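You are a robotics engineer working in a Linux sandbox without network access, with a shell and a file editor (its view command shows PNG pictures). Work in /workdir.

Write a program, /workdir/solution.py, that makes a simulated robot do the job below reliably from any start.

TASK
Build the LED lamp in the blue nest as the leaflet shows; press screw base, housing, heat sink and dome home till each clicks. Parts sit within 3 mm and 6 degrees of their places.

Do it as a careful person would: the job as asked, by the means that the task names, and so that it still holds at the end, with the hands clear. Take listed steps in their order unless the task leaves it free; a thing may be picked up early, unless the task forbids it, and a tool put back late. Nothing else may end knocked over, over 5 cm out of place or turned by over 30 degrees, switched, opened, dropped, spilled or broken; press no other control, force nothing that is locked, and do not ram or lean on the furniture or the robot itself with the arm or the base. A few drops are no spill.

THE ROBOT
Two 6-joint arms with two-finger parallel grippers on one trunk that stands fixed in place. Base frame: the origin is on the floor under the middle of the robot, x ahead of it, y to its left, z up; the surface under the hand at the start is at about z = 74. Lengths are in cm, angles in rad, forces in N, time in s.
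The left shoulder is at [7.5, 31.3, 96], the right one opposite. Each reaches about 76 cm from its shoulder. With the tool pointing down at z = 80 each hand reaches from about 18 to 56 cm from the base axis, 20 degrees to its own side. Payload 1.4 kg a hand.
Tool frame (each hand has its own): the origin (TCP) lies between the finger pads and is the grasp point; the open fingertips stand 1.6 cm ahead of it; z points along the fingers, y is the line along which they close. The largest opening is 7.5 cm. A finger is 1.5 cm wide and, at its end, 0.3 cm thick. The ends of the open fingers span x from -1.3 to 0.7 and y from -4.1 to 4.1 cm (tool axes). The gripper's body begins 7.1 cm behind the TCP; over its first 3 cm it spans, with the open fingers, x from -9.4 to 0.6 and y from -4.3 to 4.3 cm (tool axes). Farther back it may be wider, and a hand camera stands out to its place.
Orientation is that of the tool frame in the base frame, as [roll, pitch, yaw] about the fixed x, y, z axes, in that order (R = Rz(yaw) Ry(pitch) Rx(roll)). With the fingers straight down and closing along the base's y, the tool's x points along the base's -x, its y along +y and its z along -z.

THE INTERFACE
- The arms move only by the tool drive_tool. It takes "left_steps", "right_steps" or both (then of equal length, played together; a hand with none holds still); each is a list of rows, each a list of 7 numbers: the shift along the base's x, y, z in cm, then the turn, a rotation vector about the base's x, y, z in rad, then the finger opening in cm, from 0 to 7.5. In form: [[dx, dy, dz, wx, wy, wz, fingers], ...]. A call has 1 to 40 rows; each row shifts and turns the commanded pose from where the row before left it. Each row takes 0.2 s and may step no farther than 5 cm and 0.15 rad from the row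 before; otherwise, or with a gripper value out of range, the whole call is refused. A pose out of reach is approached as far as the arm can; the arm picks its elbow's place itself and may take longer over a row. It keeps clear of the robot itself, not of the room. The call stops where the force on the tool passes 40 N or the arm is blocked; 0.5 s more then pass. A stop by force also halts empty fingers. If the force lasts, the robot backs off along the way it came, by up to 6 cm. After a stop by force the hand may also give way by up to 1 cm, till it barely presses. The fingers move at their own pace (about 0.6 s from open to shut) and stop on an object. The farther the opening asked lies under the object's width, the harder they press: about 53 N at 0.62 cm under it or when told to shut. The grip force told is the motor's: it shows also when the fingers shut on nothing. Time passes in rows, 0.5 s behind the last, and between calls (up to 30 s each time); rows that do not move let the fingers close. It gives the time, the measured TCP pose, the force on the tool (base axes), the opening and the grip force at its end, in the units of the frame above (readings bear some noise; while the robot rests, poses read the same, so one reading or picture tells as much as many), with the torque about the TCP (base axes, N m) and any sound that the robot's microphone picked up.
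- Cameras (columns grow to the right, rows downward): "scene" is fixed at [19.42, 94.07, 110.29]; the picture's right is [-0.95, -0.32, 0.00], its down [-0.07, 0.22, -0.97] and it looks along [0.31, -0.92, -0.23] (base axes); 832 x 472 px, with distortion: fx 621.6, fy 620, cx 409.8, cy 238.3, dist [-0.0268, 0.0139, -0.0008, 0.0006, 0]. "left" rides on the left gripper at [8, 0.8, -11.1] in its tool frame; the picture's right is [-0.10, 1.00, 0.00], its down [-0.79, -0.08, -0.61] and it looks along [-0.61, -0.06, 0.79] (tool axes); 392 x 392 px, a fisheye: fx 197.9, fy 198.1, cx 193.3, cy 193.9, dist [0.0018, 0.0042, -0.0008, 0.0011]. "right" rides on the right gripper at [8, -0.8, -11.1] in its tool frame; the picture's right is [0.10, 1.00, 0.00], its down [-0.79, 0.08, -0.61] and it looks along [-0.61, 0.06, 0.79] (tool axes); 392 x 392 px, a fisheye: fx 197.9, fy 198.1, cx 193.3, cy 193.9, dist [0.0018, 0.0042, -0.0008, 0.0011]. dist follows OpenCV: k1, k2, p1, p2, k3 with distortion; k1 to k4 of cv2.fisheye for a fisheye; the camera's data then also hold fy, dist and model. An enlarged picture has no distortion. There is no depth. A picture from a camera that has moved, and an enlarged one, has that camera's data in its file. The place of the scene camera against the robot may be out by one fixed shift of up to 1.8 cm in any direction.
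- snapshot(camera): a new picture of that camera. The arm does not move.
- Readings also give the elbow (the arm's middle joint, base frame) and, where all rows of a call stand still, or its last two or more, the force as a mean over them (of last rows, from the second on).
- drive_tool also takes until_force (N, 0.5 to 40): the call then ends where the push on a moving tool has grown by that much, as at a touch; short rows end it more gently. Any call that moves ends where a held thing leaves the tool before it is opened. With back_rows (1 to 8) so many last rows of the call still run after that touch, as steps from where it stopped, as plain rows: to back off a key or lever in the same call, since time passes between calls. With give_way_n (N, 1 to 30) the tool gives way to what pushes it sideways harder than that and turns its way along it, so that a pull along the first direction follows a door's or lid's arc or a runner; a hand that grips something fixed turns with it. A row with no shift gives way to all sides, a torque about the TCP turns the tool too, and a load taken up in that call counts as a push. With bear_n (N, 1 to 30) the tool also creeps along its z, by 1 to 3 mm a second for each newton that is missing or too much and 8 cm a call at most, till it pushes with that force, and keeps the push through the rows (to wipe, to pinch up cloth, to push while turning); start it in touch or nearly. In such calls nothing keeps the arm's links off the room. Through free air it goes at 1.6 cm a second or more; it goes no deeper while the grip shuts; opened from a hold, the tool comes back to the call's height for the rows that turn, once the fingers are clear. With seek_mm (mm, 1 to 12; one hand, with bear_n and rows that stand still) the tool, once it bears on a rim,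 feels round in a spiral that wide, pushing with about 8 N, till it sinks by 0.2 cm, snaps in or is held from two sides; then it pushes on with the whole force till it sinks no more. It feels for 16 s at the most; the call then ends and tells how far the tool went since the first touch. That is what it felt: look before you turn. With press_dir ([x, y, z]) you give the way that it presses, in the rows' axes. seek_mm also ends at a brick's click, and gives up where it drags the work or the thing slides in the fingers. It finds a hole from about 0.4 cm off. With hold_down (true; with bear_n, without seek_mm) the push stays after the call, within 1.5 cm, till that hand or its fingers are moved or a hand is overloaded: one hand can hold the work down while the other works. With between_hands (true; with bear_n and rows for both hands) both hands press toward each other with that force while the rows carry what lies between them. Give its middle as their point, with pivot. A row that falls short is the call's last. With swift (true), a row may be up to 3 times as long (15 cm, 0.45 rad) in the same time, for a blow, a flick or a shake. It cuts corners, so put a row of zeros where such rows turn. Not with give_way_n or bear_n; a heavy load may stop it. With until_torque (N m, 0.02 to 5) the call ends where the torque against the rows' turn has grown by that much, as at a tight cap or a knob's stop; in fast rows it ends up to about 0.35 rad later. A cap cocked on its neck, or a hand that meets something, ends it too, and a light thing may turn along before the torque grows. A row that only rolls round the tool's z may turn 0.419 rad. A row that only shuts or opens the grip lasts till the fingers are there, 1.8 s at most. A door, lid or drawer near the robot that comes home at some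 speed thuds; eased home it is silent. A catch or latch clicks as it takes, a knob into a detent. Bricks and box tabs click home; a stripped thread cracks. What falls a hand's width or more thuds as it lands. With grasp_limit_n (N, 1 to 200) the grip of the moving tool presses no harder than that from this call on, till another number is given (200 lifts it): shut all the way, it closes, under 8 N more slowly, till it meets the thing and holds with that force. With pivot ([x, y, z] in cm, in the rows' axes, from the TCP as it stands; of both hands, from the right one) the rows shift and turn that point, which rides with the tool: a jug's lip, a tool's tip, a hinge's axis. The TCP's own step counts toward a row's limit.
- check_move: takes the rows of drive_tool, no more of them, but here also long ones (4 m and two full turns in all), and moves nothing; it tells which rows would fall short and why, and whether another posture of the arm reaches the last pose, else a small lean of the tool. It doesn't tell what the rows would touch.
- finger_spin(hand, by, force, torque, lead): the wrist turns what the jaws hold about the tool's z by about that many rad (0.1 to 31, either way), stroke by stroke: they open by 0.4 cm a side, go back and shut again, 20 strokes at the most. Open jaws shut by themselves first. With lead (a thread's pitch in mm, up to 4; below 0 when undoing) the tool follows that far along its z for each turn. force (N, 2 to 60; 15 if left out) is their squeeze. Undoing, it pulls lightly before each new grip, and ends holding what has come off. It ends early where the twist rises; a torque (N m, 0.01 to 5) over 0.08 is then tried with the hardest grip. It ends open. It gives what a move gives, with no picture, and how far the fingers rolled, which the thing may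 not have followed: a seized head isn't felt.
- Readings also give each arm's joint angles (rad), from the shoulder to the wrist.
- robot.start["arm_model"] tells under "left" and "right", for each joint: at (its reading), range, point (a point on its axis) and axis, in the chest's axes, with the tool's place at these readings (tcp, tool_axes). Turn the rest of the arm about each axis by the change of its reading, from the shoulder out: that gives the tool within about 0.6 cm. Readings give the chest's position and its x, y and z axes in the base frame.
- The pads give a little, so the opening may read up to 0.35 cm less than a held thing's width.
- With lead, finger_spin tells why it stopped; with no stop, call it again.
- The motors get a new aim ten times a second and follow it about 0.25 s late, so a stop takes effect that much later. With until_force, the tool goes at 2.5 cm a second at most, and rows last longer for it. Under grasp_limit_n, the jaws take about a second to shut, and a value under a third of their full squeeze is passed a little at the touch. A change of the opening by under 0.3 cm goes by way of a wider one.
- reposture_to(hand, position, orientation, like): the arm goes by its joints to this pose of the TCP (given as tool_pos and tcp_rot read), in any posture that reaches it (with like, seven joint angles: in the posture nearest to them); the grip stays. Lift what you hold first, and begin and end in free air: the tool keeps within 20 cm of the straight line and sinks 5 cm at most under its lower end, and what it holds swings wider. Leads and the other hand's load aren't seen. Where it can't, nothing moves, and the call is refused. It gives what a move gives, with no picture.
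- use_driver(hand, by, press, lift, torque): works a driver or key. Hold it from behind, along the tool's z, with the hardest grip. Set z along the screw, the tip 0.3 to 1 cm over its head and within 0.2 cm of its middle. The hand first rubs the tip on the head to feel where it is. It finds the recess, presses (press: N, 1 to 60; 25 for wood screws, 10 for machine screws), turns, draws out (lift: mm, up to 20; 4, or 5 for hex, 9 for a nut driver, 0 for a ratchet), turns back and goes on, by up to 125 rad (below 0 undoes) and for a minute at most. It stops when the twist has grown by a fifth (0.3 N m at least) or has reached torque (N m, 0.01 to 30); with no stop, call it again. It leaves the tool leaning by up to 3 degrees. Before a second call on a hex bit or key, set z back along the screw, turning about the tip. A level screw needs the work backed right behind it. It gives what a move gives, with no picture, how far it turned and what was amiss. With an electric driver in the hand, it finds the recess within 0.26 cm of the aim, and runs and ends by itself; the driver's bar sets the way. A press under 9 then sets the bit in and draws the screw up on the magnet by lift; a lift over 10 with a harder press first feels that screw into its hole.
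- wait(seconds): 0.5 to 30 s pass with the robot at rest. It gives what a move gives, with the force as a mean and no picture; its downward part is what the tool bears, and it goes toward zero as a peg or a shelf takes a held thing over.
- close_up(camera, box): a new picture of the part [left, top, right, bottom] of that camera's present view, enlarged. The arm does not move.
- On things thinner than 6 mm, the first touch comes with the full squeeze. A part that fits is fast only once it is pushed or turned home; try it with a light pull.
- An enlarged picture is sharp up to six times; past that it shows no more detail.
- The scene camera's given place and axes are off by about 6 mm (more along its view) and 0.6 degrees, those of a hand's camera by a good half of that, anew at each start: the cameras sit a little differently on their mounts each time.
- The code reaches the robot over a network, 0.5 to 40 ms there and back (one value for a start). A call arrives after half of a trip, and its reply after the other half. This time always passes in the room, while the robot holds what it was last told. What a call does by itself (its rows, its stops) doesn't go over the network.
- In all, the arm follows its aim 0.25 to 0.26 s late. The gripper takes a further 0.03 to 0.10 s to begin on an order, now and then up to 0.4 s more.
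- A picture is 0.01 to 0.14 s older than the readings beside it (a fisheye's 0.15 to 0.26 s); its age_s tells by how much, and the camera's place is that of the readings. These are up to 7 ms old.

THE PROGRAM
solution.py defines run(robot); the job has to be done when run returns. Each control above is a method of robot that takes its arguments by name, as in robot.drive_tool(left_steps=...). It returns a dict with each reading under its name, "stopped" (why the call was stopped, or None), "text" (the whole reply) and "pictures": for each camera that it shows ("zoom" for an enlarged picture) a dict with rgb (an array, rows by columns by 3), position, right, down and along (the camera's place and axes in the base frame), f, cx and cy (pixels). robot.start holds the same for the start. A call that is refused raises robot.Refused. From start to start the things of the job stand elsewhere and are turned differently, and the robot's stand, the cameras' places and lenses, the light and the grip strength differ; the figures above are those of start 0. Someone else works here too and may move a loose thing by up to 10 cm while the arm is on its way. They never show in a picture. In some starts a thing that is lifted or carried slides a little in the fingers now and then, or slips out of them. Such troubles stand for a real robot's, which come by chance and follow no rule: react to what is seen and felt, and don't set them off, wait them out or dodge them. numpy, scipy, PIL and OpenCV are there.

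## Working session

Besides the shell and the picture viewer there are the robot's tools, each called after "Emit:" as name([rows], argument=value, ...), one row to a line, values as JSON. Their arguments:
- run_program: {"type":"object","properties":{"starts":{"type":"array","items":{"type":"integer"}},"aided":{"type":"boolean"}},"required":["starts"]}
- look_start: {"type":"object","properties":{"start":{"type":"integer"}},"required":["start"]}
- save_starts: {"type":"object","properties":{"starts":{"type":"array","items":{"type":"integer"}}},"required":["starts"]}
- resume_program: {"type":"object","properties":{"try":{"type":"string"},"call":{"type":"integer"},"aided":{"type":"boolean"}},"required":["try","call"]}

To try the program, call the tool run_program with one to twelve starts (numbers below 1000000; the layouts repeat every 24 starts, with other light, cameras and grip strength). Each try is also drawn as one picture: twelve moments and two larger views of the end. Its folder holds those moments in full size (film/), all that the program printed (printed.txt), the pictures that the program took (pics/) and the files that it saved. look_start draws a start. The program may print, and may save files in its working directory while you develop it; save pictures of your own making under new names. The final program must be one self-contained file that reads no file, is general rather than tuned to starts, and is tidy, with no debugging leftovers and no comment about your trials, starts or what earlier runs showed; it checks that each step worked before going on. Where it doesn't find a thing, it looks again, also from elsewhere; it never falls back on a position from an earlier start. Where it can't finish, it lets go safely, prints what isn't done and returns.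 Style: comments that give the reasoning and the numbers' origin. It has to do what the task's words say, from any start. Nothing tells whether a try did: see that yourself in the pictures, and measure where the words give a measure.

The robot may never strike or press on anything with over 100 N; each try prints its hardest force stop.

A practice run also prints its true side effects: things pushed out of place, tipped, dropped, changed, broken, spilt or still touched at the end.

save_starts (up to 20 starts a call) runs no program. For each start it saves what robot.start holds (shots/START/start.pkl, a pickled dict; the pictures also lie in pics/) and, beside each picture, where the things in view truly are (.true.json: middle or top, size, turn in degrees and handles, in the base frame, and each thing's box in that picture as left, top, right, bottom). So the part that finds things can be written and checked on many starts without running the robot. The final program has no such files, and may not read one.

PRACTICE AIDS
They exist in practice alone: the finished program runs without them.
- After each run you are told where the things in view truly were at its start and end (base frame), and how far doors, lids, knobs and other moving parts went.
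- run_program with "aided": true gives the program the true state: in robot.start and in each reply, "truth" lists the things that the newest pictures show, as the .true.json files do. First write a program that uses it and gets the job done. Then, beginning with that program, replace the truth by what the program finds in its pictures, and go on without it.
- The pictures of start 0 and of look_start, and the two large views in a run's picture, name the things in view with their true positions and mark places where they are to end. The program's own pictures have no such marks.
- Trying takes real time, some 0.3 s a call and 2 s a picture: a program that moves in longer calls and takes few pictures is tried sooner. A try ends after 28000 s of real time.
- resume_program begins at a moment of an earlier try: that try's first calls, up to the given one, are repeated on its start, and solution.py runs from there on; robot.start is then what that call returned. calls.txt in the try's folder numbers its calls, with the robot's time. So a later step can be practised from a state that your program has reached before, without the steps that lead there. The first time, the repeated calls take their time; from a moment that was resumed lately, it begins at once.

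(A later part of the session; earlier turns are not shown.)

```bash
cd /workdir/dev && cat src/2_shapes.py src/3_arm.py
```

```text
# ---------------------------------------------------------------- the things of the job
# All sizes were measured in close-ups. A thing's origin is the middle of its foot.

TABLE = 74.0
WORK_AREA = ((18, 72), (-52, 52))  # x and y: from the robot's stand to the end of its reach


def is_green(rgb):
    r, g, b = np.moveaxis(rgb, -1, 0)
    return (g > 1.2 * r + 22) & (g > 0.95 * b)


def is_blue(rgb):
    r, g, b = np.moveaxis(rgb, -1, 0)
    return (b > 1.2 * r + 8) & (b > 1.08 * g)


def is_yellow(rgb):
    r, g, b = np.moveaxis(rgb, -1, 0)
    return (r > 1.25 * b + 25) & (g > 1.1 * b + 15)


def is_black(rgb):
    return rgb.max(axis=-1) < 75


def is_pale(rgb):
    return (rgb.min(axis=-1) > 85) & ~is_green(rgb) & ~is_blue(rgb)


def is_metal(rgb):
    return (rgb[..., 0] > 55) & ~is_green(rgb) & ~is_blue(rgb)


def is_hollow(rgb):
    return is_green(rgb) | is_black(rgb)


@dataclass(eq=False)
class Kind:
    """A thing's shape and looks, and for a part, how it is held and where it goes."""

    name: str
    solids: list
    radius: float
    height: float
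    marks: list = ()  # (points, colour test, share of the points that must pass)
    keyed: bool = False  # whether its turn about its own axis shows in its outline
    widths: tuple = ()  # between the fingers: across its y and, if that differs, across its x
    tips: float = 0.0  # height of the fingertips on it: clear of what it goes into
    squeeze: float = 40.0
    on: "Kind" = None  # the thing that it goes on or into
    seat: float = 0.0  # its height over the nest's foot when it is home
    entry: float = 0.0  # how far above its seat it first can touch
    clicks: bool = False

    @property
    def clear(self):
        """How far the fingers must rise from their grip to pass over it."""
        return self.height - self.tips + 0.3

    def width(self, grip):
        return self.widths[-1 if abs(grip[0, 1]) > 0.7 else 0]

    def bounds(self, margin=0.0):
        r = self.radius + margin
        return np.vstack([ring(r, -margin / 2), ring(r, self.height + margin / 2)])


NEST = Kind(
    "nest",
    [Slab((-5.47, -3.94, -0.06), (5.47, 3.94, 0.81), 0.12),
     Lathe([(2.4, 0.81, 1), (2.4, 3.4, 1), (1.55, 3.4, 1), (1.35, 3.19, 1), (1.35, 2, 0), (0, 2, 0)]),
     *(Lathe([(0.41, 0.81, 1), (0.41, 0.93, 0), (0.295, 1.04, 1), (0, 1.04, 0)], (x, y, 0), False, 12)
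       for x in (-4.545, 4.545) for y in (-3.02, 3.02))],
    radius=6.7, height=3.4, keyed=True, marks=[(ring(2.0, 3.4), is_blue, 0.6)])

BASE = Kind(
    "screw base",
    [Lathe([(1.3, 0.7, 0), (1.3, 2.6, 1), (1.17, 2.6, 1), (1.17, 0.7, 0), (0, 0.7, 0)])],
    radius=1.3, height=2.6,
    # Green around it tells it from the like rings in the housing and on the holder.
    marks=[(ring(1.235, 2.6), is_metal, 0.6), (ring(1.75, 2.6), is_green, 0.2)],
    widths=(2.6,), tips=1.75, on=NEST, seat=2.0, entry=1.0, clicks=True)

HOUSING = Kind(
    "lamp housing",
    [Lathe([(0, 0.07, 0), (1.12, 0.07, 1), (1.12, 0.8, 0), (1.44, 0.8, 1), (1.775, 1.69, 0),
            (2.7, 3.14, 1), (2.7, 4.2, 1), (2.505, 4.2, 1), (2.505, 3.14, 0), (1.35, 1.2, 0),
            (1.35, 2.18, 1), (1.22, 2.18, 1), (1.22, 1, 0), (0, 1, 0)])],
    radius=2.7, height=4.2, marks=[(ring(2.6, 4.2), is_pale, 0.7), (ring(1.9, 4.2), is_metal, 0.7)],
    widths=(5.4,), tips=2.75, on=BASE, seat=3.8, entry=0.8, clicks=True)

SLEEVE = Kind(
    "driver sleeve",
    [Lathe([(0.9, 0, 0), (0.97, 0, 0), (1.04, 0.04, 1), (1.04, 4.3, 0), (0.99, 4.4, 1),
            (0.895, 4.4, 1), (0.895, 0, 0)])],
    radius=1.05, height=4.4, marks=[(ring(0.8, 4.4), is_black, 0.6)],
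    widths=(2.1,), tips=3.2, squeeze=25.0, on=HOUSING, seat=4.8, entry=1.2)

BOARD = Kind(
    "driver board",
    [Block((-0.75, -0.08, 0), (0.75, 0.08, 4.25)), Block((-0.4, -0.08, 4.25), (0.4, 0.08, 5.8)),
     Block((-0.375, -0.52, 1.4), (0.375, 0.52, 2.25)),
     *(Lathe([(0, 2.72, 0), (0.25, 2.72, 1), (0.25, 3.76, 1), (0, 3.76, 0)], (0, y, 0), count=12)
       for y in (-0.35, 0.35))],
    radius=0.8, height=5.8, keyed=True, marks=[(ring(0.35, 1.85), is_yellow, 0.2)],
    widths=(0.16,), tips=4.8, squeeze=25.0, on=SLEEVE, seat=4.8, entry=4.4)

SINK = Kind(
    "heat sink",
    [Lathe([(1.1, 0.2, 1), (1.3, 0, 0), (2.33, 0, 0), (2.45, 0.12, 1), (2.45, 0.5, 0), (2.7, 0.5, 1),
            (2.7, 1.4, 1), (2.357, 1.4, 1), (2.357, 1.875, 1), (2.243, 2, 1), (1.1, 2, 1),
            (1.1, 0.2, 0)])],
    radius=2.7, height=2.0, marks=[(ring(1.7, 2), is_metal, 0.7), (ring(0.6, 2), is_hollow, 0.6)],
    widths=(5.4,), tips=0.68, on=HOUSING, seat=7.5, entry=1.7, clicks=True)

DIODES = Kind(
    "diode board",
    [Lathe([(0, 0, 0), (2.05, 0, 1), (2.05, 0.16, 1), (0, 0.16, 0)]),
     Block((-0.8, -0.585, 0.16), (0.8, 0.585, 1.055)),
     Block((-0.45, -0.13, 1.055), (0.45, 0.13, 1.056), spacing=0.1)],
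    radius=2.05, height=1.06, keyed=True, marks=[(ring(1.6, 0.22, 60), is_yellow, 0.12)],
    widths=(1.17, 1.6), tips=0.35, squeeze=25.0, on=BOARD, seat=9.5, entry=1.1)

DOME = Kind(
    "diffuser dome",
    [Lathe([(0, 0, 0), (2.75, 0, 1),
            *((2.75 * np.cos(a), 1.02 + 2.73 * np.sin(a), 0) for a in np.linspace(0, np.pi / 2, 25))])],
    radius=2.75, height=3.75,
    marks=[(np.vstack([ring(0.6, 3.6), ring(1.6, 3.2)]), is_pale, 0.9)],
    widths=(5.5,), tips=0.3, on=SINK, seat=8.96, entry=0.55, clicks=True)

HOLDER = Kind(
    "parts holder",
    [Slab((-8.5, -3.2, 0), (8.5, 3.2, 0.8), 0.2), Block((-1.24, -0.62, 0.8), (1.24, 0.62, 2.0)),
     Lathe([(2.0, 0.8, 1), (2.0, 2.0, 1), (1.55, 2.0, 1), (1.39, 1.83, 1), (1.39, 0.8, 0)], (5.38, 0, 0))],
    radius=9.0, height=2.0, keyed=True,
    marks=[([(x, y, 0.8) for x in range(-7, 8, 2) for y in (-2.6, 2.6)], is_pale, 0.6),
           ([(x, y, 0.4) for x in range(-7, 8, 2) for y in (-4.2, 4.2)], is_green, 0.35)])
ON_HOLDER = {BOARD: pose((0, 0, 0.8)), DIODES: pose((-5.2, 0, 1.8))}

PARTS = (BASE, HOUSING, SLEEVE, BOARD, SINK, DIODES, DOME)  # steps 2 to 8 of the leaflet

# Two pairs of ribs in the sleeve guide the driver board along the sleeve's x.
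# Their tops slope in toward the slot.
RIBS = [Hull([(i * x, j * y, z) for x in (0.55, 0.9)
              for y, z in ((0.13, 0), (0.13, 3.95), (0.33, 4.3), (0.33, 0))])
        for i in (-1, 1) for j in (-1, 1)]

# A finger in the tool frame, with y counted from its pad: cross-sections as
# (z, least x, greatest x, thickness), and its outline as the hand's camera sees it.
FINGER = ((1.6, -0.6, 0.7, 0.3), (-1.35, -3.4, 0.7, 0.8), (-5.2, -9.4, 0.7, 3.0))
FINGER_OUTLINE = ((0.7, 1.55, -3.3), (0.7, 0.77, -1.25), (0.7, 0.29, 1.5), (0.62, 0.0, 1.55),
                  (-0.42, 0.0, 1.55), (-1.55, 0.0, 0.42))
TIP = np.array([0.05, 0.0, 1.55])  # the middle of the fingers' ends
PAD = np.array([-0.05, 0.0, 0.9])  # the middle of the pads' last 1.4 cm


def finger_corners(opening, side, sections=FINGER, margin=0.0):
    return np.array([(x, side * (opening / 2 + y), z + margin) for z, least, most, thick in sections
                     for x in (least - margin, most + margin) for y in (-margin, thick + margin)])


def hand_solids(opening):
    """What the gripper hides, with a margin that keeps its own edges out of a fit."""
    return [Hull(finger_corners(opening, side, FINGER[i:i + 2], 0.07))
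            for side in (-1, 1) for i in (0, 1)] + [Block((-9.4, -5, -20), (1, 5, -5.1), show=False)]


def hand_points(opening):
    """Points all over the fingers and the camera, to check the room round a grip."""
    fingers = np.array([finger_corners(opening, side).reshape(3, 4, 3) for side in (-1, 1)])
    share = np.linspace(0, 1, 5)[:, None, None, None, None]
    rails = fingers[:, :-1] + share * np.diff(fingers, axis=1)
    between = (rails[..., :2, :] + rails[..., 2:, :]) / 2
    camera = [(8.5 + x, y, -11.6 + z) for x, z in ((2.3, 0), (-2.3, 0), (0, 2.3), (0, -2.3))
              for y in (-2.4, 0, 2.4)]
    return np.vstack([rails.reshape(-1, 3), between.reshape(-1, 3), camera])
# ---------------------------------------------------------------- the arms


class Trouble(Exception):
    """A step did not work out; it may be tried again."""


@contextmanager
def reported():
    """Print a trouble and go on."""
    try:
        yield
    except Trouble as trouble:
        print(f"Trouble: {trouble}.")


def tool_axes(yaw, tilt):
    """Fingers down, then tipped forward by tilt, then turned to face along yaw."""
    return turn(yaw * UP) @ turn((0, -tilt, 0)) @ np.diag([-1.0, 1.0, -1.0])


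def facing(tool):
    return wrapped(heading(tool) + np.pi)


def beyond(step, shift, angle):
    """What of a step lies outside these bounds."""
    bounds = np.r_[np.ones(3) * shift, np.ones(3) * angle]
    return step - np.clip(step, -bounds, bounds)


class Arm:
    """One arm: its kinematics, its commanded pose, and how far its readings are out."""

    def __init__(self, robot, side, readings, hear):
        self.robot, self.side, self.readings, self.hear = robot, side, readings, hear
        self.sign = 1 if side == "left" else -1
        model = robot.start["arm_model"][side]
        chest = pose(readings["chest position"], np.array(readings["chest axes"]).T)
        self.real = real = np.linalg.norm(model["axis"], axis=1) > 0.5  # the model lists one joint too many
        self.zero, self.limits = np.array(model["at"])[real], np.array(model["range"])[real]
        self.pivots = apply(chest, model["point"])[real]
        self.hinges = unit(np.array(model["axis"])[real] @ chest[:3, :3].T)
        axes = Rotation.from_matrix(np.array(model["tool_axes"]).T).as_matrix()
        self.tool_at_zero = chest @ pose(model["tcp"], axes)
        self.lens = View(robot.start["pictures"][side])
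        self.mount = inverse(self.read) @ self.lens.read
        self.drift = np.zeros(6)  # from the pose that is read to the true one
        self.drift_at_nest = np.zeros(6)
        self.aim = self.read
        self.fingers = min(self.opening, 7.5)

    @property
    def read(self):
        axes = Rotation.from_euler("xyz", self.readings[self.side + "_tcp_rot"]).as_matrix()
        return pose(self.readings[self.side + "_tool_pos"], axes)

    @property
    def tool(self):
        return moved(self.read, self.drift)

    @property
    def camera(self):
        return self.tool @ self.mount

    @property
    def opening(self):
        return float(self.readings[self.side + "_opening"])

    @property
    def lead(self):
        """How far the command lies beyond the tool: each cm presses with about 4 N."""
        return difference(self.aim, self.read)

    def hand(self):
        return Node(self.tool, hand_solids(self.opening), show=False)

    def camera_is_at(self, T):
        self.drift = difference(T @ inverse(self.mount), self.read)

    def bearing(self, place):
        return np.arctan2(*(place - self.pivots[0])[1::-1])

    def stretch(self, place):
        return np.linalg.norm((place - self.pivots[0])[:2])

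    def _forward(self, angles):
        T, hinges, pivots = np.eye(4), [], []
        for hinge, pivot, angle in zip(self.hinges, self.pivots, angles - self.zero):
            hinges.append(T[:3, :3] @ hinge)
            pivots.append(apply(T, pivot))
            R = turn(hinge * angle)
            T = T @ pose(pivot - R @ pivot, R)
        T = T @ self.tool_at_zero
        return T, np.c_[np.cross(hinges, T[:3, 3] - pivots), hinges].T

    def jacobian(self):
        return self._forward(np.array(self.readings[self.side + "_joint angles"])[self.real])[1]

    def reaches(self, T, margin=0.1):
        """Whether the tool gets to this pose with margin rad to spare in every joint."""
        goal = moved(T, -self.drift)
        low, high = self.limits[:, 0] + margin, self.limits[:, 1] - margin
        low[2] += 0.2 + 2 * margin  # a nearly straight elbow leaves no reach for corrections
        angles = np.array([-self.sign * self.bearing(T[:3, 3]), 0.6, 1.6, 0.5, 1.57, 0])
        scale = np.array([1, 1, 1, 20, 20, 20])  # a turn counts as at the hand's length
        for _ in range(30):
            now, jacobian = self._forward(angles)
            error, jacobian = difference(goal, now) * scale, jacobian * scale[:, None]
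            if np.linalg.norm(error) < 0.02:
                return True
            step = np.linalg.solve(jacobian.T @ jacobian + np.eye(6), jacobian.T @ error)
            angles = np.clip(angles + step * min(1, 0.5 / np.abs(step).max()), low, high)
        return False

    def _call(self, control, **arguments):
        try:
            reply = getattr(self.robot, control)(**arguments)
        except self.robot.Refused as refusal:
            raise Trouble(f"{control} was refused: {refusal}") from refusal
        for sound in str(reply.get("heard") or "").replace(",", " ").split():
            self.hear(sound)
        return reply

    def drive(self, rows, **options):
        """Play rows of a step and a finger opening; gives the robot's reply."""
        steps = [[float(value) for value in row] for row in rows]
        reply = self._call("drive_tool", **{self.side + "_steps": steps}, **options)
        self.readings.update(reply)
        self.fingers = steps[-1][6]
        for row in steps:
            self.aim = moved(self.aim, np.array(row[:6]))
        if reply["stopped"]:  # the robot then takes up its command where it stands
            self.aim = self.read
        time.sleep(0.25)  # pictures are this much older than the readings
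        return reply

    def step(self, step, pace=2.5, **options):
        """Shift and turn the command, by pace cm a row, easing in and out of long moves."""
        length = max(np.linalg.norm(step[:3]) / pace, np.linalg.norm(step[3:]) / 0.12)
        shares = np.ones(int(np.clip(np.ceil(length), 1, 36)))
        if length > 1 and pace > 1:
            shares = np.r_[0.25, 0.6, shares[1:], 0.6, 0.25]
        return self.drive([np.r_[step * s, self.fingers] for s in shares / shares.sum()], **options)

    def go(self, T, pace=2.5):
        """Move straight through free air to a true pose."""
        reply = self.step(difference(moved(T, -self.drift), self.aim), pace)
        if reply["stopped"]:
            raise Trouble(f"the {self.side} arm was stopped: {reply['stopped']}")
        if np.linalg.norm(self.lead[:3]) > 3:  # the robot has kept it clear of its other arm
            self.aim = self.read
            raise Trouble(f"the {self.side} arm fell short")
        # The robot may shorten a command unasked. Friction explains a lead of only this much.
        self.aim = moved(self.aim, -beyond(self.lead, (0.4, 0.4, 0.75), 0.03))

    def relax(self, lift=0.0):
        """Take the command back to the tool, so that nothing springs away when it comes free."""
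        self.step(beyond(-self.lead, 0.15, 0.01) + np.r_[lift * UP, 0, 0, 0], 0.5)

    def set_fingers(self, opening, rows=3, **options):
        widths = np.linspace(self.opening, min(opening, 7.5), rows + 1)[1:]
        return self.drive([np.r_[np.zeros(6), np.clip(w, 0, 7.5)] for w in widths], **options)

    def open_wide(self):
        if self.opening < 7:
            self.set_fingers(7.5)

    def snapshot(self):
        return View(self._call("snapshot", camera=self.side)["pictures"][self.side])

    def close_up(self, points):
        """A close-up that holds these points, enlarged no more than the six times that are sharp."""
        seen = apply(inverse(self.camera), points)
        pixels = np.clip(self.lens.pixels(seen), 0, self.lens.size)
        low, high = pixels.min(axis=0), pixels.max(axis=0)
        # A close-up is flat, so away from the lens's axis a smaller box fills it.
        least = self.lens.size / 12 * max(unit(seen.mean(axis=0))[2], 0.5)
        half = np.maximum((high - low) / 2, least)
        middle = np.clip((low + high) / 2, half, self.lens.size - half)
        box = [int(round(v)) for v in np.r_[middle - half, middle + half]]
        return View(self._call("close_up", camera=self.side, box=box)["pictures"]["zoom"])


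class Steering:
    """Turns a seen error into a step that also takes up the joints' friction and play."""

    # Half of each joint's dead band, measured with the cameras against the nest.
    SLACK = np.array([5.5, 7.0, 2.0, 1.0, 3.0, 3.0]) / 1000

    def __init__(self, arm):
        self.arm = arm
        self.lead = difference(arm.aim, arm.tool)
        self.taken = np.linalg.solve(arm.jacobian(), arm.lead)

    def toward(self, goal, pace=0.5):
        """Take one step toward this true pose of the tool."""
        jacobian, lead = self.arm.jacobian(), difference(self.arm.aim, self.arm.tool)
        self.taken = np.clip(self.taken + np.linalg.solve(jacobian, lead - self.lead), -self.SLACK, self.SLACK)
        self.lead = lead
        error = difference(goal, self.arm.tool)
        turns = np.linalg.solve(jacobian, error)
        # The wrist moves in jerks of 0.01 rad, so smaller turns are left undone.
        turns[3:] *= np.abs(turns[3:]) > 0.012
        turns[:3] = np.linalg.solve(jacobian[:3, :3], error[:3] - jacobian[:3, 3:] @ turns[3:])
        turns[:3] *= np.abs(turns[:3]) > 0.0005  # a quarter of a millimetre at the tool
        turns[2] -= np.clip(0.4 * turns[2], -0.001, 0.001)  # the elbow overshoots small steps
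        way = np.sign(turns)
        turns += way * np.maximum(0.9 * self.SLACK - way * self.taken, 0)
        # Friction alone takes up to 0.5 cm sideways; more would only wind up against a wall.
        wound = beyond(self.arm.lead, 0.5, 0.05) * (1, 1, 0, 1, 1, 1)
        self.arm.step(jacobian @ turns - wound, pace)
```

```bash
cd /workdir/dev && cat src/4_find.py src/5_bench.py
```

```text
# ---------------------------------------------------------------- recognising things


def spots_on_table(view, camera, known, test):
    """Where patches that pass the colour test lie on the table, the clearest first.

    What the known things hide is left out.
    """
    per_cm = 4
    x, y = (np.arange(low - 8, high + 8, 1 / per_cm) for low, high in WORK_AREA)
    points = np.stack(np.broadcast_arrays(x[:, None], y[None, :], TABLE + 2.0), axis=-1)
    pixels = view.pixels(apply(inverse(camera), points))
    rays = unit(points - camera[:3, 3]).reshape(-1, 3)
    hidden = ~view.holds(pixels)
    for thing in known:
        hidden |= np.isfinite(thing.depth(camera[:3, 3], rays)).reshape(hidden.shape)

    def disc(cm):
        return cv2.getStructuringElement(cv2.MORPH_ELLIPSE, (cm * per_cm + 1,) * 2)

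    mask = (test(view.colours(pixels)) & ~hidden).astype(np.uint8)
    # Whatever is over 11 cm wide is furniture: the leaflet, a bin, the floor.
    furniture = cv2.morphologyEx(mask, cv2.MORPH_OPEN, disc(11))
    mask[cv2.dilate(furniture | hidden.astype(np.uint8), disc(2)) > 0] = 0
    near, wide = (cv2.GaussianBlur(mask.astype(np.float32), (0, 0), cm * per_cm) for cm in (1.3, 4))
    score = near - wide
    score[[0, -1]] = score[:, [0, -1]] = 1
    peaks = (score >= cv2.dilate(score, disc(6))) & (score > 0.05)
    for axis, (low, high) in enumerate(WORK_AREA):
        peaks &= (points[..., axis] > low) & (points[..., axis] < high)
    return points[peaks][np.argsort(-score[peaks])] - 2 * UP


def has_colours(kind, view, camera, T, hands):
    """Whether the picture shows this kind's colours at the right places."""
    for points, test, share in kind.marks:
        points = apply(T, points)
        pixels = view.pixels(apply(inverse(camera), points))
        sight = points - camera[:3, 3]
        clear = view.holds(pixels)
        for hand in hands:
            clear &= hand.depth(camera[:3, 3], unit(sight)) > np.linalg.norm(sight, axis=1)
        if clear.sum() < 4 or test(view.colours(pixels[clear])).mean() < share:
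            return False
    return True


def edge_score(view, camera, thing, others):
    """How well the picture's edges run along the thing's, in place and in direction (0 to 1)."""
    _, pixels, normals = visible_edges(view, camera, thing, [thing, *others])
    if len(pixels) < 20:
        return 0.0
    near = max(1.2, 0.035 * view.focal[0] / np.linalg.norm((thing.T - camera)[:3, 3]))
    offset, _, across = match_edges(view, pixels, normals, 1.2)
    _, _, along = match_edges(view, pixels, normals[:, ::-1] * (1, -1), 1.2)
    return float(np.mean((np.abs(offset) < near) & (across > 0.2) & (across > along)))


def at_level(kind, T, camera, level):
    """Slide a thing along the line of sight to the height at which it stands."""
    sight = apply(T, kind.height / 2 * UP) - camera[:3, 3]
    return pose(sight * np.clip((level - T[2, 3]) / sight[2], -0.25, 0.25)) @ T


def recognise(kind, view, camera, guesses, others, reach, level=None):
    """Look for a thing near the guessed poses. Gives (score, pose); the score is 0 if it is not there.

    With the height at which it stands, the best match will do; without, several are tried.
    """
    found = search(view, camera, kind.solids, guesses, others, reach, max(0.12, kind.radius / 40))
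    results = []
    for T in found[:5] if level is None else [at_level(kind, found[0], camera, level)]:
        thing = Node(T, kind.solids, 1.0, (0.02, 0.02, 0.15 * kind.keyed))
        fit([(view, Node(camera))], [thing, *others], 0.25)
        # Only a wide search can stray to something else.
        likely = reach <= 1 or has_colours(kind, view, camera, thing.T, others)
        results.append((likely * edge_score(view, camera, thing, others), thing.T))
        if results[-1][0] > 0.75:
            break
    return max(results, key=lambda result: result[0])


RIB_TURNS = np.radians(np.arange(0, 180, 2))


def rib_evidence(view, camera, sleeve, hands):
    """For each of RIB_TURNS, how much of the shading in the sleeve's mouth its ribs explain.

    The ribs are black on black, too faint for edges. So each turn is drawn, and the picture
    is fitted with one brightness for each face of a rib over a smoothly shaded wall.
    """
    x, y = np.mgrid[-0.84:0.85:0.03, -0.84:0.85:0.03].reshape(2, -1)
    mouth = np.c_[x, y, np.full_like(x, SLEEVE.height)][np.hypot(x, y) < 0.84]
    points = apply(sleeve, mouth)
    pixels = view.pixels(apply(inverse(camera), points))
    sight = points - camera[:3, 3]
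    eye = apply(inverse(sleeve), camera[:3, 3])
    rays = unit(mouth - eye)
    through = np.linalg.norm((eye - rays * eye[2] / rays[:, 2:])[:, :2], axis=1) < 1.0
    keep = view.holds(pixels) & ~through
    for hand in hands:
        keep &= hand.depth(camera[:3, 3], unit(sight)) > np.linalg.norm(sight, axis=1)
    if keep.sum() < 800:
        return np.zeros(len(RIB_TURNS))
    grey = view.colours(pixels[keep], cv2.GaussianBlur(view.rgb.mean(axis=2), (0, 0), 1.0))
    (x, y, _), rays = mouth[keep].T, rays[keep]
    smooth = np.linalg.qr(np.array([x ** i * y ** j for i in range(5) for j in range(5 - i)]).T)[0]
    grey = grey - smooth @ (smooth.T @ grey)
    evidence = []
    for angle in RIB_TURNS:
        R = turn(angle * UP)
        hits = [rib.hit(eye @ R, rays @ R) for rib in RIBS]
        far = np.array([hit[0] for hit in hits])
        first = np.minimum(far.min(axis=0), 1e3)
        inside = np.linalg.norm((eye + rays * first[:, None])[:, :2], axis=1) < 0.895
        faces = np.array([inside & (depth == first) & (face == k)
                          for rib, (depth, face) in zip(RIBS, hits)
                          for k in np.flatnonzero(rib.faces[:, 2] > 0.1)], float).T
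        faces -= smooth @ (smooth.T @ faces)
        # The sloping tops catch the light: they can only be brighter than the wall.
        lit = np.maximum(faces.T @ grey, 0)
        evidence.append(np.sum(lit ** 2 / (np.sum(faces ** 2, axis=0) + 3)) / (grey @ grey))
    return np.array(evidence)
# ---------------------------------------------------------------- the bench


class Bench:
    """The two arms, and what is known of the things before them."""

    def __init__(self, robot):
        readings = dict(robot.start)
        self.arms = [Arm(robot, side, readings, self.hear) for side in ("left", "right")]
        self.where = {}  # the last seen pose of each kind
        self.done = []  # the parts that are in the lamp
        self.caught = set()  # those whose catch holds
        self.in_work = None

    def hear(self, sound):
        """Keep count of the catches. The nest's is by far the weakest: about 1 N against the
        lamp's side undoes it. So what the part in work does not explain is put down to it."""
        if sound == "snap":
            self.caught.add(BASE if self.in_work in self.caught else self.in_work)
        elif sound == "pop" and self.caught:
            self.caught.remove(BASE if BASE in self.caught else max(self.caught, key=PARTS.index))

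    def other(self, arm):
        return self.arms[arm is self.arms[0]]

    def hands(self):
        return [arm.hand() for arm in self.arms]

    def node(self, kind, shift=0.0, tilt=0.0, show=True):
        return Node(self.where[kind], kind.solids, shift, np.array([1, 1, kind.keyed]) * tilt, show)

    def scenery(self, but):
        """All other things, as far as they may hide one."""
        return [self.node(kind, show=False) for kind in (NEST, *PARTS) if kind in self.where and kind is not but]

    def lamp(self, play):
        """What stands in the nest, to be fitted: the clicked parts as one body, the loose ones singly."""
        nodes = {NEST: self.node(NEST)}
        if self.done:
            nodes[BASE] = joined([self.node(part) for part in self.done if part.clicks], 0.04, (0.015, 0.015, 0))
            nodes[BASE].guess = self.seat_of(BASE)
        nodes.update({part: self.node(part, play, 0.3 * play) for part in self.done if not part.clicks})
        return nodes

    def note_lamp(self, nodes):
        """Take over the lamp's fitted poses. What was not seen has moved with the base."""
        if self.done:
            change = nodes[BASE].T @ inverse(self.where[BASE])
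            for part in self.done:
                seen = part in nodes and nodes[part].quality > 0.5
                self.where[part] = nodes[part].T if seen else change @ self.where[part]

    def seat_of(self, part):
        """Where a part belongs: on the lamp's axis, turned like the thing that it goes into."""
        foot = NEST if part is BASE else BASE
        turned = heading(inverse(self.where[foot]) @ self.where[part.on]) if part.on in self.done else 0.0
        return self.where[foot] @ pose((part.seat - foot.seat) * UP) @ spun(turned)

    def lamp_top(self):
        return max(self.where[kind][2, 3] + kind.height for kind in (NEST, *self.done))

    # ------------------------------------------------------------ getting about

    def park(self, arm, tilt=0.4):
        """Draw a hand back to its own side; first the other, if that stands in its way."""
        x, y = (self.other(arm).tool - arm.tool)[:2, 3]
        if x < -8 and arm.sign * y > -6:
            self.park(self.other(arm))
        self.travel(arm, pose((30, 33 * arm.sign, TABLE + 22), tool_axes(-0.3 * arm.sign, tilt)))

    def travel(self, arm, goal, hanging=1.8):
        """Go up, across and down, with all that hangs under the TCP clear of parts and lamp."""
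        start = arm.tool
        if np.linalg.norm(difference(goal, start) * (1, 1, 1, 10, 10, 10)) < 1.5:
            return
        way = np.linspace(start[:2, 3], goal[:2, 3], 20)
        top = TABLE + ON_HOLDER[BOARD][2, 3] + BOARD.height
        if self.done and np.linalg.norm(way - self.where[NEST][:2, 3], axis=1).min() < 18:
            top = max(top, self.lamp_top())
        level = top + hanging + 2.0
        if start[2, 3] < level - 0.7:
            arm.go(raised(start, level - start[2, 3]), 1.5)
        swing = facing(goal) - facing(start)
        if abs(swing) > 2.5:  # the short way round might run the wrist into its stop
            arm.go(pose((*way[10], level + 1), turn(swing / 2 * UP) @ start[:3, :3]))
        if goal[2, 3] < level - 0.7:
            arm.go(raised(goal, level - goal[2, 3]))
        arm.go(goal)

    def room(self, points, but=None):
        """The least distance of these points from everything on the table except one part."""
        posts = [(self.where[kind][:3, 3], kind.radius, kind.height)
                 for kind in PARTS if kind in self.where and kind is not but]
        posts += [(self.where[NEST][:3, 3], 2.4, NEST.height)]
        posts += [(apply(self.where[NEST], (x, y, 0)), 2.4, 1.0) for x in (-3.5, 0, 3.5) for y in (-2, 2)]
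        if HOLDER in self.where:
            posts += [(apply(self.where[HOLDER], (5.4, 0, 0)), 2.0, 2.0)]
        gaps = [np.maximum(np.linalg.norm(points[:, :2] - foot[:2], axis=1) - radius,
                           points[:, 2] - foot[2] - height).min() for foot, radius, height in posts]
        # The robot's own stand ends at x = 15.3, 12 cm over the table.
        return min(*gaps, np.maximum(points[:, 0] - 16.0, points[:, 2] - TABLE - 13).min())

    def hidden(self, part, eye, margin):
        """The share of a part's outline, widened by a margin, that other things hide from there."""
        sight = apply(self.where[part], part.bounds(margin)) - eye
        far = np.linalg.norm(sight, axis=1)
        return np.any([thing.depth(eye, unit(sight)) < far - 2 for thing in self.scenery(part)], axis=0).mean()

    # ------------------------------------------------------------ finding things

    def calibrate_mount(self, arm):
        """Find where the camera sits on its hand, from the outline of the open fingers."""
        outline = np.array(FINGER_OUTLINE) + (0, arm.opening / 2, 0)
        sides = [outline, outline * (1, -1, 1)]
        fingers = Node(np.eye(4), [Wire(side) for side in sides])
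        for attempt in range(4):
            # Each time the hand looks down more steeply, for another background.
            self.park(arm, tilt=0.4 - 0.15 * attempt)
            view = arm.close_up(apply(arm.tool, np.vstack(sides) * (1, 1.15, 1)))
            guesses = [pose(far * arm.mount[:3, 2]) for far in np.linspace(-1.4, 1.4, 15)]
            T = search(view, arm.mount, fingers.solids, guesses, [], 1.2, 0.06)[0]
            camera = Node(inverse(T) @ arm.mount, shift=0.4, tilt=0.003)
            fit([(view, camera)], [fingers], 0.12)
            if camera.quality > 0.85:
                arm.mount = camera.T
                return

    def sight_nest(self, arm, reach):
        """Correct an arm's drift by the nest, which is screwed down. Tells whether it was seen."""
        nest, others = self.node(NEST), self.hands() + self.scenery(NEST)
        view = arm.close_up(apply(nest.T, np.vstack([ring(6.8 + reach / 2, 0), ring(3 + reach / 2, 4.5)])))
        guesses = [T @ spun(a) for T in along_sight(nest.T, arm.camera, reach, 0.75) for a in (0, -0.05, 0.05)]
        best = Node(arm.camera)
        for T in search(view, arm.camera, NEST.solids, guesses, others, reach)[:4]:
            camera = Node(nest.T @ inverse(T) @ arm.camera, shift=1.5, tilt=0.06)
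            fit([(view, camera)], [nest, *others], 0.35)
            best = max(best, camera, key=lambda node: node.quality)
            if best.quality > 0.75:
                break
        if best.quality > 0.55:
            arm.camera_is_at(best.T)
            arm.drift_at_nest = arm.drift.copy()
        return best.quality > 0.55

    def take_bearings(self, arm):
        """Sight the nest after a long move, by which an arm's drift changes by up to 3 cm."""
        if not (self.sight_nest(arm, 3.0) or self.find_nest(arm, arm.snapshot()) and self.sight_nest(arm, 1.0)):
            raise Trouble("the nest is not to be seen")

    def find_nest(self, arm, overview):
        """Find the nest by its blue. It stands level on the table, which shows how the camera leans."""
        spots = spots_on_table(overview, arm.camera, self.hands(), is_blue)
        for spot in sorted(spots[:4], key=lambda s: s[0]):  # the leaflet's blue lies farther off
            view = arm.close_up(spot + NEST.bounds(2))
            guesses = [pose(spot) @ spun(a) for a in np.radians(range(-180, 0, 5))]
            nest = Node(search(view, arm.camera, NEST.solids, guesses, self.hands(), 2.5, 0.2)[0],
                        NEST.solids, 4.0, 0.1)
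            fit([(view, Node(arm.camera))], [nest, *self.hands()], 0.5)
            if nest.quality < 0.6 or not has_colours(NEST, view, arm.camera, nest.T, self.hands()):
                continue
            if NEST not in self.where:
                eye = arm.tool[:3, 3]
                level = pose(eye, turn(np.cross(nest.T[:3, 2], UP))) @ pose(-eye) @ nest.T
                self.where[NEST] = upright(raised(level, TABLE - level[2, 3]))
            same = min((self.where[NEST] @ spun(a) for a in (0, np.pi)),
                       key=lambda T: abs(wrapped(heading(T) - heading(nest.T))))
            arm.camera_is_at(same @ inverse(nest.T) @ arm.camera)
            arm.drift_at_nest = arm.drift.copy()
            return True
        return False

    def identify(self, arm, spot):
        """Which part stands at this spot, as (score, part, pose)."""
        view = arm.close_up(spot + np.vstack([ring(5, 0), ring(4, 5)]))
        results = []
        for part in PARTS:
            if part is not BOARD and part not in self.done:
                rise = ON_HOLDER[part][2, 3] if part in ON_HOLDER else 0
                turns = np.radians(range(0, 180, 15)) if part.keyed else [0]
                guesses = [pose(spot + rise * UP) @ spun(a) for a in turns]
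                score, T = recognise(part, view, arm.camera, guesses, self.hands(), 3.0, TABLE + rise)
                # A wrong part only fits when it is put too near or too far, off the table.
                results.append((score * (-1.5 < T[2, 3] - TABLE < rise + 1.5), part, T))
        return max(results, key=lambda result: result[0])

    def find_holder(self, arm, spot):
        """Whether the holder lies at this spot. The driver board is too thin to be found without it."""
        view = arm.close_up(spot + ring(14, 1))
        guesses = [pose(spot) @ spun(a) for a in np.radians(range(0, 360, 4))]
        score, T = recognise(HOLDER, view, arm.camera, guesses, self.hands(), 7.0, TABLE)
        if score > 0.55:
            self.where[HOLDER] = upright(at_level(HOLDER, T, arm.camera, TABLE))
            self.where[BOARD] = self.where[HOLDER] @ ON_HOLDER[BOARD]
        return score > 0.55

    def look_round(self, arm, scores):
        """Take a closer look at each patch on the table that no known thing explains."""
        overview = arm.snapshot()
        if not self.find_nest(arm, overview) and NEST not in self.where:
            return
        tried = []
        while len(tried) < 16:
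            known = [self.node(kind) for kind in scores if scores[kind] > 0.75]
            spots = spots_on_table(overview, arm.camera, self.hands() + known, lambda rgb: ~is_green(rgb))
            spots = [spot for spot in spots if all(np.linalg.norm(spot - old) > 2.5 for old in tried)]
            if not spots:
                return
            tried.append(spots[0])
            score, part, T = self.identify(arm, spots[0])
            if score > scores.get(part, 0.6):
                scores[part], self.where[part] = score, T
            if (score < 0.6 or part is DIODES) and BOARD not in scores and self.find_holder(arm, spots[0]):
                scores[BOARD] = 1.0
            if BOARD in scores and DIODES in scores:
                scores[HOLDER] = 1.0

    def survey(self, wanted):
        """Look over the table, from one place after another, until the wanted parts are found."""
        for part in wanted:
            self.where.pop(part, None)
        scores = dict.fromkeys([NEST, *self.done], 1.0)
        # (x, y to the arm's own side, height, yaw toward the middle, tilt) of the hand
        for x, y, height, yaw, tilt in ((36, 14, 26, 0.2, 0.3), (30, 16, 21, 0.3, 0.0),
                                        (44, 26, 22, 0.0, 0.35), (44, 6, 22, 0.7, 0.45)):
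            for arm in self.arms:
                self.park(self.other(arm))
                self.travel(arm, pose((x, y * arm.sign, TABLE + height), tool_axes(-yaw * arm.sign, tilt)))
                self.look_round(arm, scores)
                if all(part in self.where for part in wanted):
                    return
```

```bash
cd /workdir/dev && cat debug.py seg.sh summ.py last.sh; ls ..; ls ../tries 2>/dev/null | tail -15
```

```text
"""Practice wrapper: logs what lamp.py does to log.txt and its fits to fits.pkl."""
import lamp, pickle, time, traceback, copy, numpy as np, functools, os
from lamp import *
np.set_printoptions(precision=2,suppress=True,linewidth=200,floatmode='fixed')
class S: n=0; truth={}; t0=time.time(); job=None; depth=0; nfit=0; t=0; out=None; fits=None; npic=0
def log(*a):
    print(f'[{S.n} {S.t:.0f}s]',*a,file=S.out,flush=True)
def lean(T): return np.arccos(np.clip(T[2,2],-1,1))
def deg(x): return np.degrees(x)
def ps(T): return f'{T[:3,3]} lean{deg(T[:2,2])} yaw{deg(heading(T)):.1f}'
def tr(k):
    t=S.truth.get(k.name)
    return f"TRUE {t['centre'][:2]} z{t['foot_top_z'][0]} tilt{t['tilt']} yaw{t['yaw']}" if t else ''
class Proxy:
    def __init__(s,r): s.r=r; s.start=r.start; s.Refused=r.Refused; s.note(r.start)
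    def note(s,rep):
        for t in rep.get('truth') or []: S.truth[t['name']]=t
        S.t=rep.get('t',S.t)
        for p in (rep.get('pictures') or {}).values():
            S.npic+=1; p['id']=S.npic
            cv2.imwrite(f'v/{S.npic}.jpg',np.asarray(p['rgb'])[:,:,::-1],[cv2.IMWRITE_JPEG_QUALITY,95,cv2.IMWRITE_JPEG_SAMPLING_FACTOR,cv2.IMWRITE_JPEG_SAMPLING_FACTOR_444])
    def __getattr__(s,n):
        def f(**kw):
            rep=getattr(s.r,n)(**kw); S.n+=1; s.note(rep)
            if n in('close_up','snapshot'):
                if 'heard' in rep or 'heard' in rep['text']: log('REPLY',n,None,rep['text'])
            else:
                ex=[l for l in rep['text'].split('\n') if not l.startswith(('t:','left','right','chest'))]
                if ex or rep['stopped']: log('REPLY',n,rep['stopped'],ex,[k for k in rep if not k.startswith(('t','left','right','chest','pict','stopped'))])
            return rep
        return f
def wrap(obj,name,after=None,before=None):
    if not hasattr(obj,name): return
    f=getattr(obj,name)
    @functools.wraps(f)
    def g(*a,**k):
        try:
            if before: before(*a)
        except Exception as e: log('LOGGER',name,repr(e))
        r=f(*a,**k)
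        try:
            if after: after(r,*a)
        except Exception as e: log('LOGGER',name,repr(e))
        return r
    setattr(obj,name,g)
def light(v):
    w=copy.copy(v); w.rgb=None; w.__dict__.pop('fields',None); return w
def install():
    def vinit(r,v,p): v.id=p.get('id')
    wrap(View,'__init__',vinit)
    def afit(r,shots,things,*a,**k):
        S.nfit+=1; pickle.dump((S.nfit,S.n,[(light(v),c) for v,c in shots],things,a,dict(S.truth)),S.fits); S.fits.flush()
        S.q=' '.join(f'{t.quality:.2f}' for t in things if t.show)
        if len(shots)==2: S.q=' '.join(f'{m:.0f}/{n:.0f}' for m,n in np.vstack([things[0].tally,shots[0][1].tally+shots[1][1].tally-things[0].tally]))
    wrap(lamp,'fit',afit)
    J=Bench
    def bgo(a,*x): S.go=True
    def astep(r,a,*x):
        if getattr(S,'go',0): S.go=False; log('go',a.side,a.lead[:3],deg(a.lead[3:]),a.read[:3,3],*([r['text'][:300].replace('\n','|'),r['text'][-200:].replace('\n','|')] if np.linalg.norm(a.lead[:3])>2 else []))
    wrap(Arm,'go',None,bgo); wrap(Arm,'step',astep)
    wrap(Trouble,'__init__',lambda r,s,*a:log('TROUBLE',*a))
    wrap(J,'calibrate_mount',lambda r,j,a:log('mount',a.side,r,a.mount[:3,3],f'f{S.nfit}',S.q))
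    wrap(J,'sight_nest',lambda r,j,a,*x:log('sight_nest',a.side,r,a.drift[:3],deg(a.drift[3:]),f'f{S.nfit}',S.q))
    wrap(J,'find_nest',lambda r,j,a,*x:log('find_nest',a.side,r,a.drift[:3],deg(a.drift[3:]),ps(j.where[NEST]) if r else '',f'f{S.nfit}',S.q))
    S.rec=[]
    wrap(lamp,'recognise',lambda r,k,*a,**kw:S.rec.append(f'{k.name.split()[0][:3]}{k.name.split()[-1][:2]}:{r[0]:.2f}/{r[1][2,3]:.1f}'))
    wrap(J,'identify',lambda r,j,a,s,*x:log('identify',s[:2],f'{r[0]:.2f}',r[1].name,r[2][:3,3],tr(r[1]) if r[0]>.5 else '',f'f{S.nfit}',*S.rec),lambda *a:S.rec.clear())
    wrap(J,'find_holder',lambda r,j,a,*x:log('holder',S.rec[-1],ps(j.where[HOLDER]) if HOLDER in j.where else None,tr(HOLDER),f'f{S.nfit}'))
    wrap(Step,'sight',lambda r,j,*x:log('sight',S.rec[-1],ps(j.where[j.part]),'tool',j.arm.tool[:3,3],tr(j.part),f'f{S.nfit}'))
    def arib(r,v,c,s,h):
        b=RIB_TURNS[r.argmax()]; riv=r[np.abs(wrapped(RIB_TURNS-b,np.pi))>.25].max(); d=unit(c[:3,3]-s[:3,3]-4.4*UP)
        log(f'ribs v{v.id} yaw {deg(wrapped(b+heading(s),np.pi)):.0f} ev {r.max():.2f} rival {riv:.2f} elev {deg(np.arcsin(d[2])):.0f}',tr(SLEEVE))
    wrap(lamp,'rib_evidence',arib)
    wrap(Step,'plan',lambda r,j,*x,**k:log('PLAN',j.part.name,j.arm.side,f'yaw {deg(facing(j.where[j.part]@j.grip)):.0f} tilt {180-deg(lean(j.grip)):.0f} endyaw {deg(facing(j.bench.seat_of(j.part)@spun(j.end)@j.grip)):.0f}'))
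    def ames(r,j,*x,**k):
        a,p,b=j.arm,j.part,j.bench
        o=j.offset(); B=turn(a.bearing(a.tool[:3,3])*UP)
        log('meas',(b.seat_of(p)[:3,:3]@(o[:3,3]*(1,1,0))@B)[:2],f'h{o[2,3]:.2f}','rot',deg(turn_vector(o[:3,:3])).round(1).tolist(),'lead',(a.aim-a.read)[:3,3]@B,'F',(np.array(a.readings[a.side+'_contact_force'])@B).round(0).tolist(),'held',(inverse(a.tool)@j.where[p])[:3,3],f'o{a.opening:.2f}',f'L{deg(lean(j.where[BASE])):.1f}',f'f{S.nfit}',S.q,tr(p))
    wrap(Step,'measure',ames)
    wrap(Step,'match',lambda r,j,*x:r or log('NOMATCH',*x,f'f{S.nfit}',S.q))
    wrap(Step,'pick',lambda r,j,*a:log('PICKED',j.part.name,j.arm.opening,j.arm.readings[j.arm.side+'_finger_force']))
    wrap(Step,'release',None,lambda j:log('RELEASE',j.part.name))
    def aset(r,j,*x): S.off=j.offset()
    wrap(Step,'measure',aset)
    def ains(r,j):
        o,p=S.off,j.part; log(f'INSPECT {p.name} {r} off{o[:3,3]} rot{deg(turn_vector(o[:3,:3]))} {ps(inverse(j.where[NEST])@j.where[p])} {tr(p)}')
        with open('state.pkl','ab') as f: pickle.dump((S.n,p.name,{k.name:v for k,v in j.where.items()},[(x.mount,x.drift,x.aim,x.fingers,x.drift_at_nest) for x in j.bench.arms],[k.name for k in j.bench.caught]),f)
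    wrap(Step,'sits_right',ains)
    wrap(lamp,'press_base',lambda r,j,h:log('PRESSED',h,[] if BASE in j.caught else 'no'),lambda j,h:log('PRESS',h))
    wrap(Step,'take',lambda r,j:log('TOOK',j.part.name,np.array(j.grip_error()),j.arm.opening))
    wrap(Step,'reach_round',lambda r,j:log('ROUND',j.part.name,np.array(j.grip_error())))
    wrap(J,'__init__',lambda r,j,*a:setattr(S,'job',j))
def run(robot,mode):
    os.makedirs('v',exist_ok=True); cv2.setNumThreads(1)
    S.out=open('log.txt','w'); S.fits=open('fits.pkl','wb'); install(); S.t0=time.time(); c0=time.process_time()
    pickle.dump(dict(robot.start),open('start.pkl','wb')); P=Proxy(robot)
    try:
        if mode=='full': lamp.run(P)
        else:
            import exps; getattr(exps,mode)(P)
    except Exception:
        log(traceback.format_exc()); print(traceback.format_exc().strip().split('\n')[-1][:200])
        for c in ('scene','left','right'): P.snapshot(camera=c)
        P.wait(seconds=3); P.snapshot(camera='scene'); log('END',S.truth)
    print(f'real {time.time()-S.t0:.0f}s cpu {time.process_time()-c0:.0f}s done {len(S.job.done) if S.job else 0} ')
#!/bin/bash
# seg.sh run start from-pattern n [width]
f=/workdir/runs/$(printf %03d $1)_start$2/log.txt
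echo "== start $2"; grep -m1 -A$4 -E "$3" $f | sed -E 's/ [0-9]+s\]/]/; s/\[ /[/g; s/ +/ /g; s/,//g; s/\.0\b//g; s/([^0-9])0\./\1./g' | cut -c1-${5:-200}
"""summ.py RUN [starts]: one line a start"""
import sys,glob,re,numpy as np
def vec(s): return np.array([float(x) for x in re.findall(r'-?\d+\.?\d*',s)])
for d in sorted(glob.glob(f'/workdir/runs/{int(sys.argv[1]):03d}_*'),key=lambda d:int(d.split('start')[1])):
    if len(sys.argv)>2 and d.split('start')[1] not in sys.argv[2:]: continue
    out=[];ns=nm=nr=0;held=[];L=0;last=''
    for l in open(d+'/log.txt'):
        c=l.split()[0][1:] if l.strip() else ''
        if '] sight ' in l: ns+=1
        if '] ROUND' in l: nr+=1
        if '] TOOK' in l: held.append([]); on=True
        if '] RELEASE' in l: on=False
        if '] meas' in l:
            nm+=1; L=max(L,float(re.search(r' L([\d.]+)',l)[1]) if out else 0)
            if on: held[-1].append(vec(re.search(r'held \[(.*?)\]',l)[1]))
        if 'pop' in l: last+='P'
        if 'NOMATCH' in l: last+='n'
        if 'REPLY' in l and ' None ' not in l: out.append(f'<{c} STOP>')
        if '] INSPECT' in l:
            m=re.search(r'INSPECT (\w+) (\w+) (\w+) off\[(.*?)\] rot\[(.*?)\]',l); o=vec(m[4]); r=vec(m[5])
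            j=max([np.linalg.norm(np.diff(h,axis=0),axis=1).max() for h in held if len(h)>1]+[0])
            out.append(f"{(m[1] if m[1]=='diode' else m[2])[:3]}{'' if m[3]=='True' else '!'+c} {ns}{'x%d'%nr if nr>1 else ''}/{nm}{last}"+(f' off{np.linalg.norm(o):.2f}' if np.linalg.norm(o)>.1 else '')+(f' rot{np.linalg.norm(r):.0f}' if np.linalg.norm(r)>2.5 else '')+(f' jump{j:.2f}' if j>.25 else '')+(f' L{L:.0f}' if L>2.5 else ''))
            ns=nm=nr=0;held=[];L=0;last=''
        if '] PRESSED' in l: out.append('press'+('' if '[]' in l else '!'))
        if '] TROUBLE' in l: out.append(f'<{c} T>')
    print(d.split('start')[1],'; '.join(out))
#!/bin/bash
# last.sh run start n : the n log lines before the first trouble
f=/workdir/runs/$(printf %03d $1)_start$2/log.txt
echo "== start $2"; awk '/Traceback/{exit} {print} /TROUBLE/{exit}' $f | tail -${3:-4} | sed -E 's/ [0-9]+s\]/]/; s/\[ /[/g; s/ +/ /g; s/,//g; s/\.0\b//g' | cut -c1-${4:-230}
dev
pics
runs
shots
solution.py
start0
```

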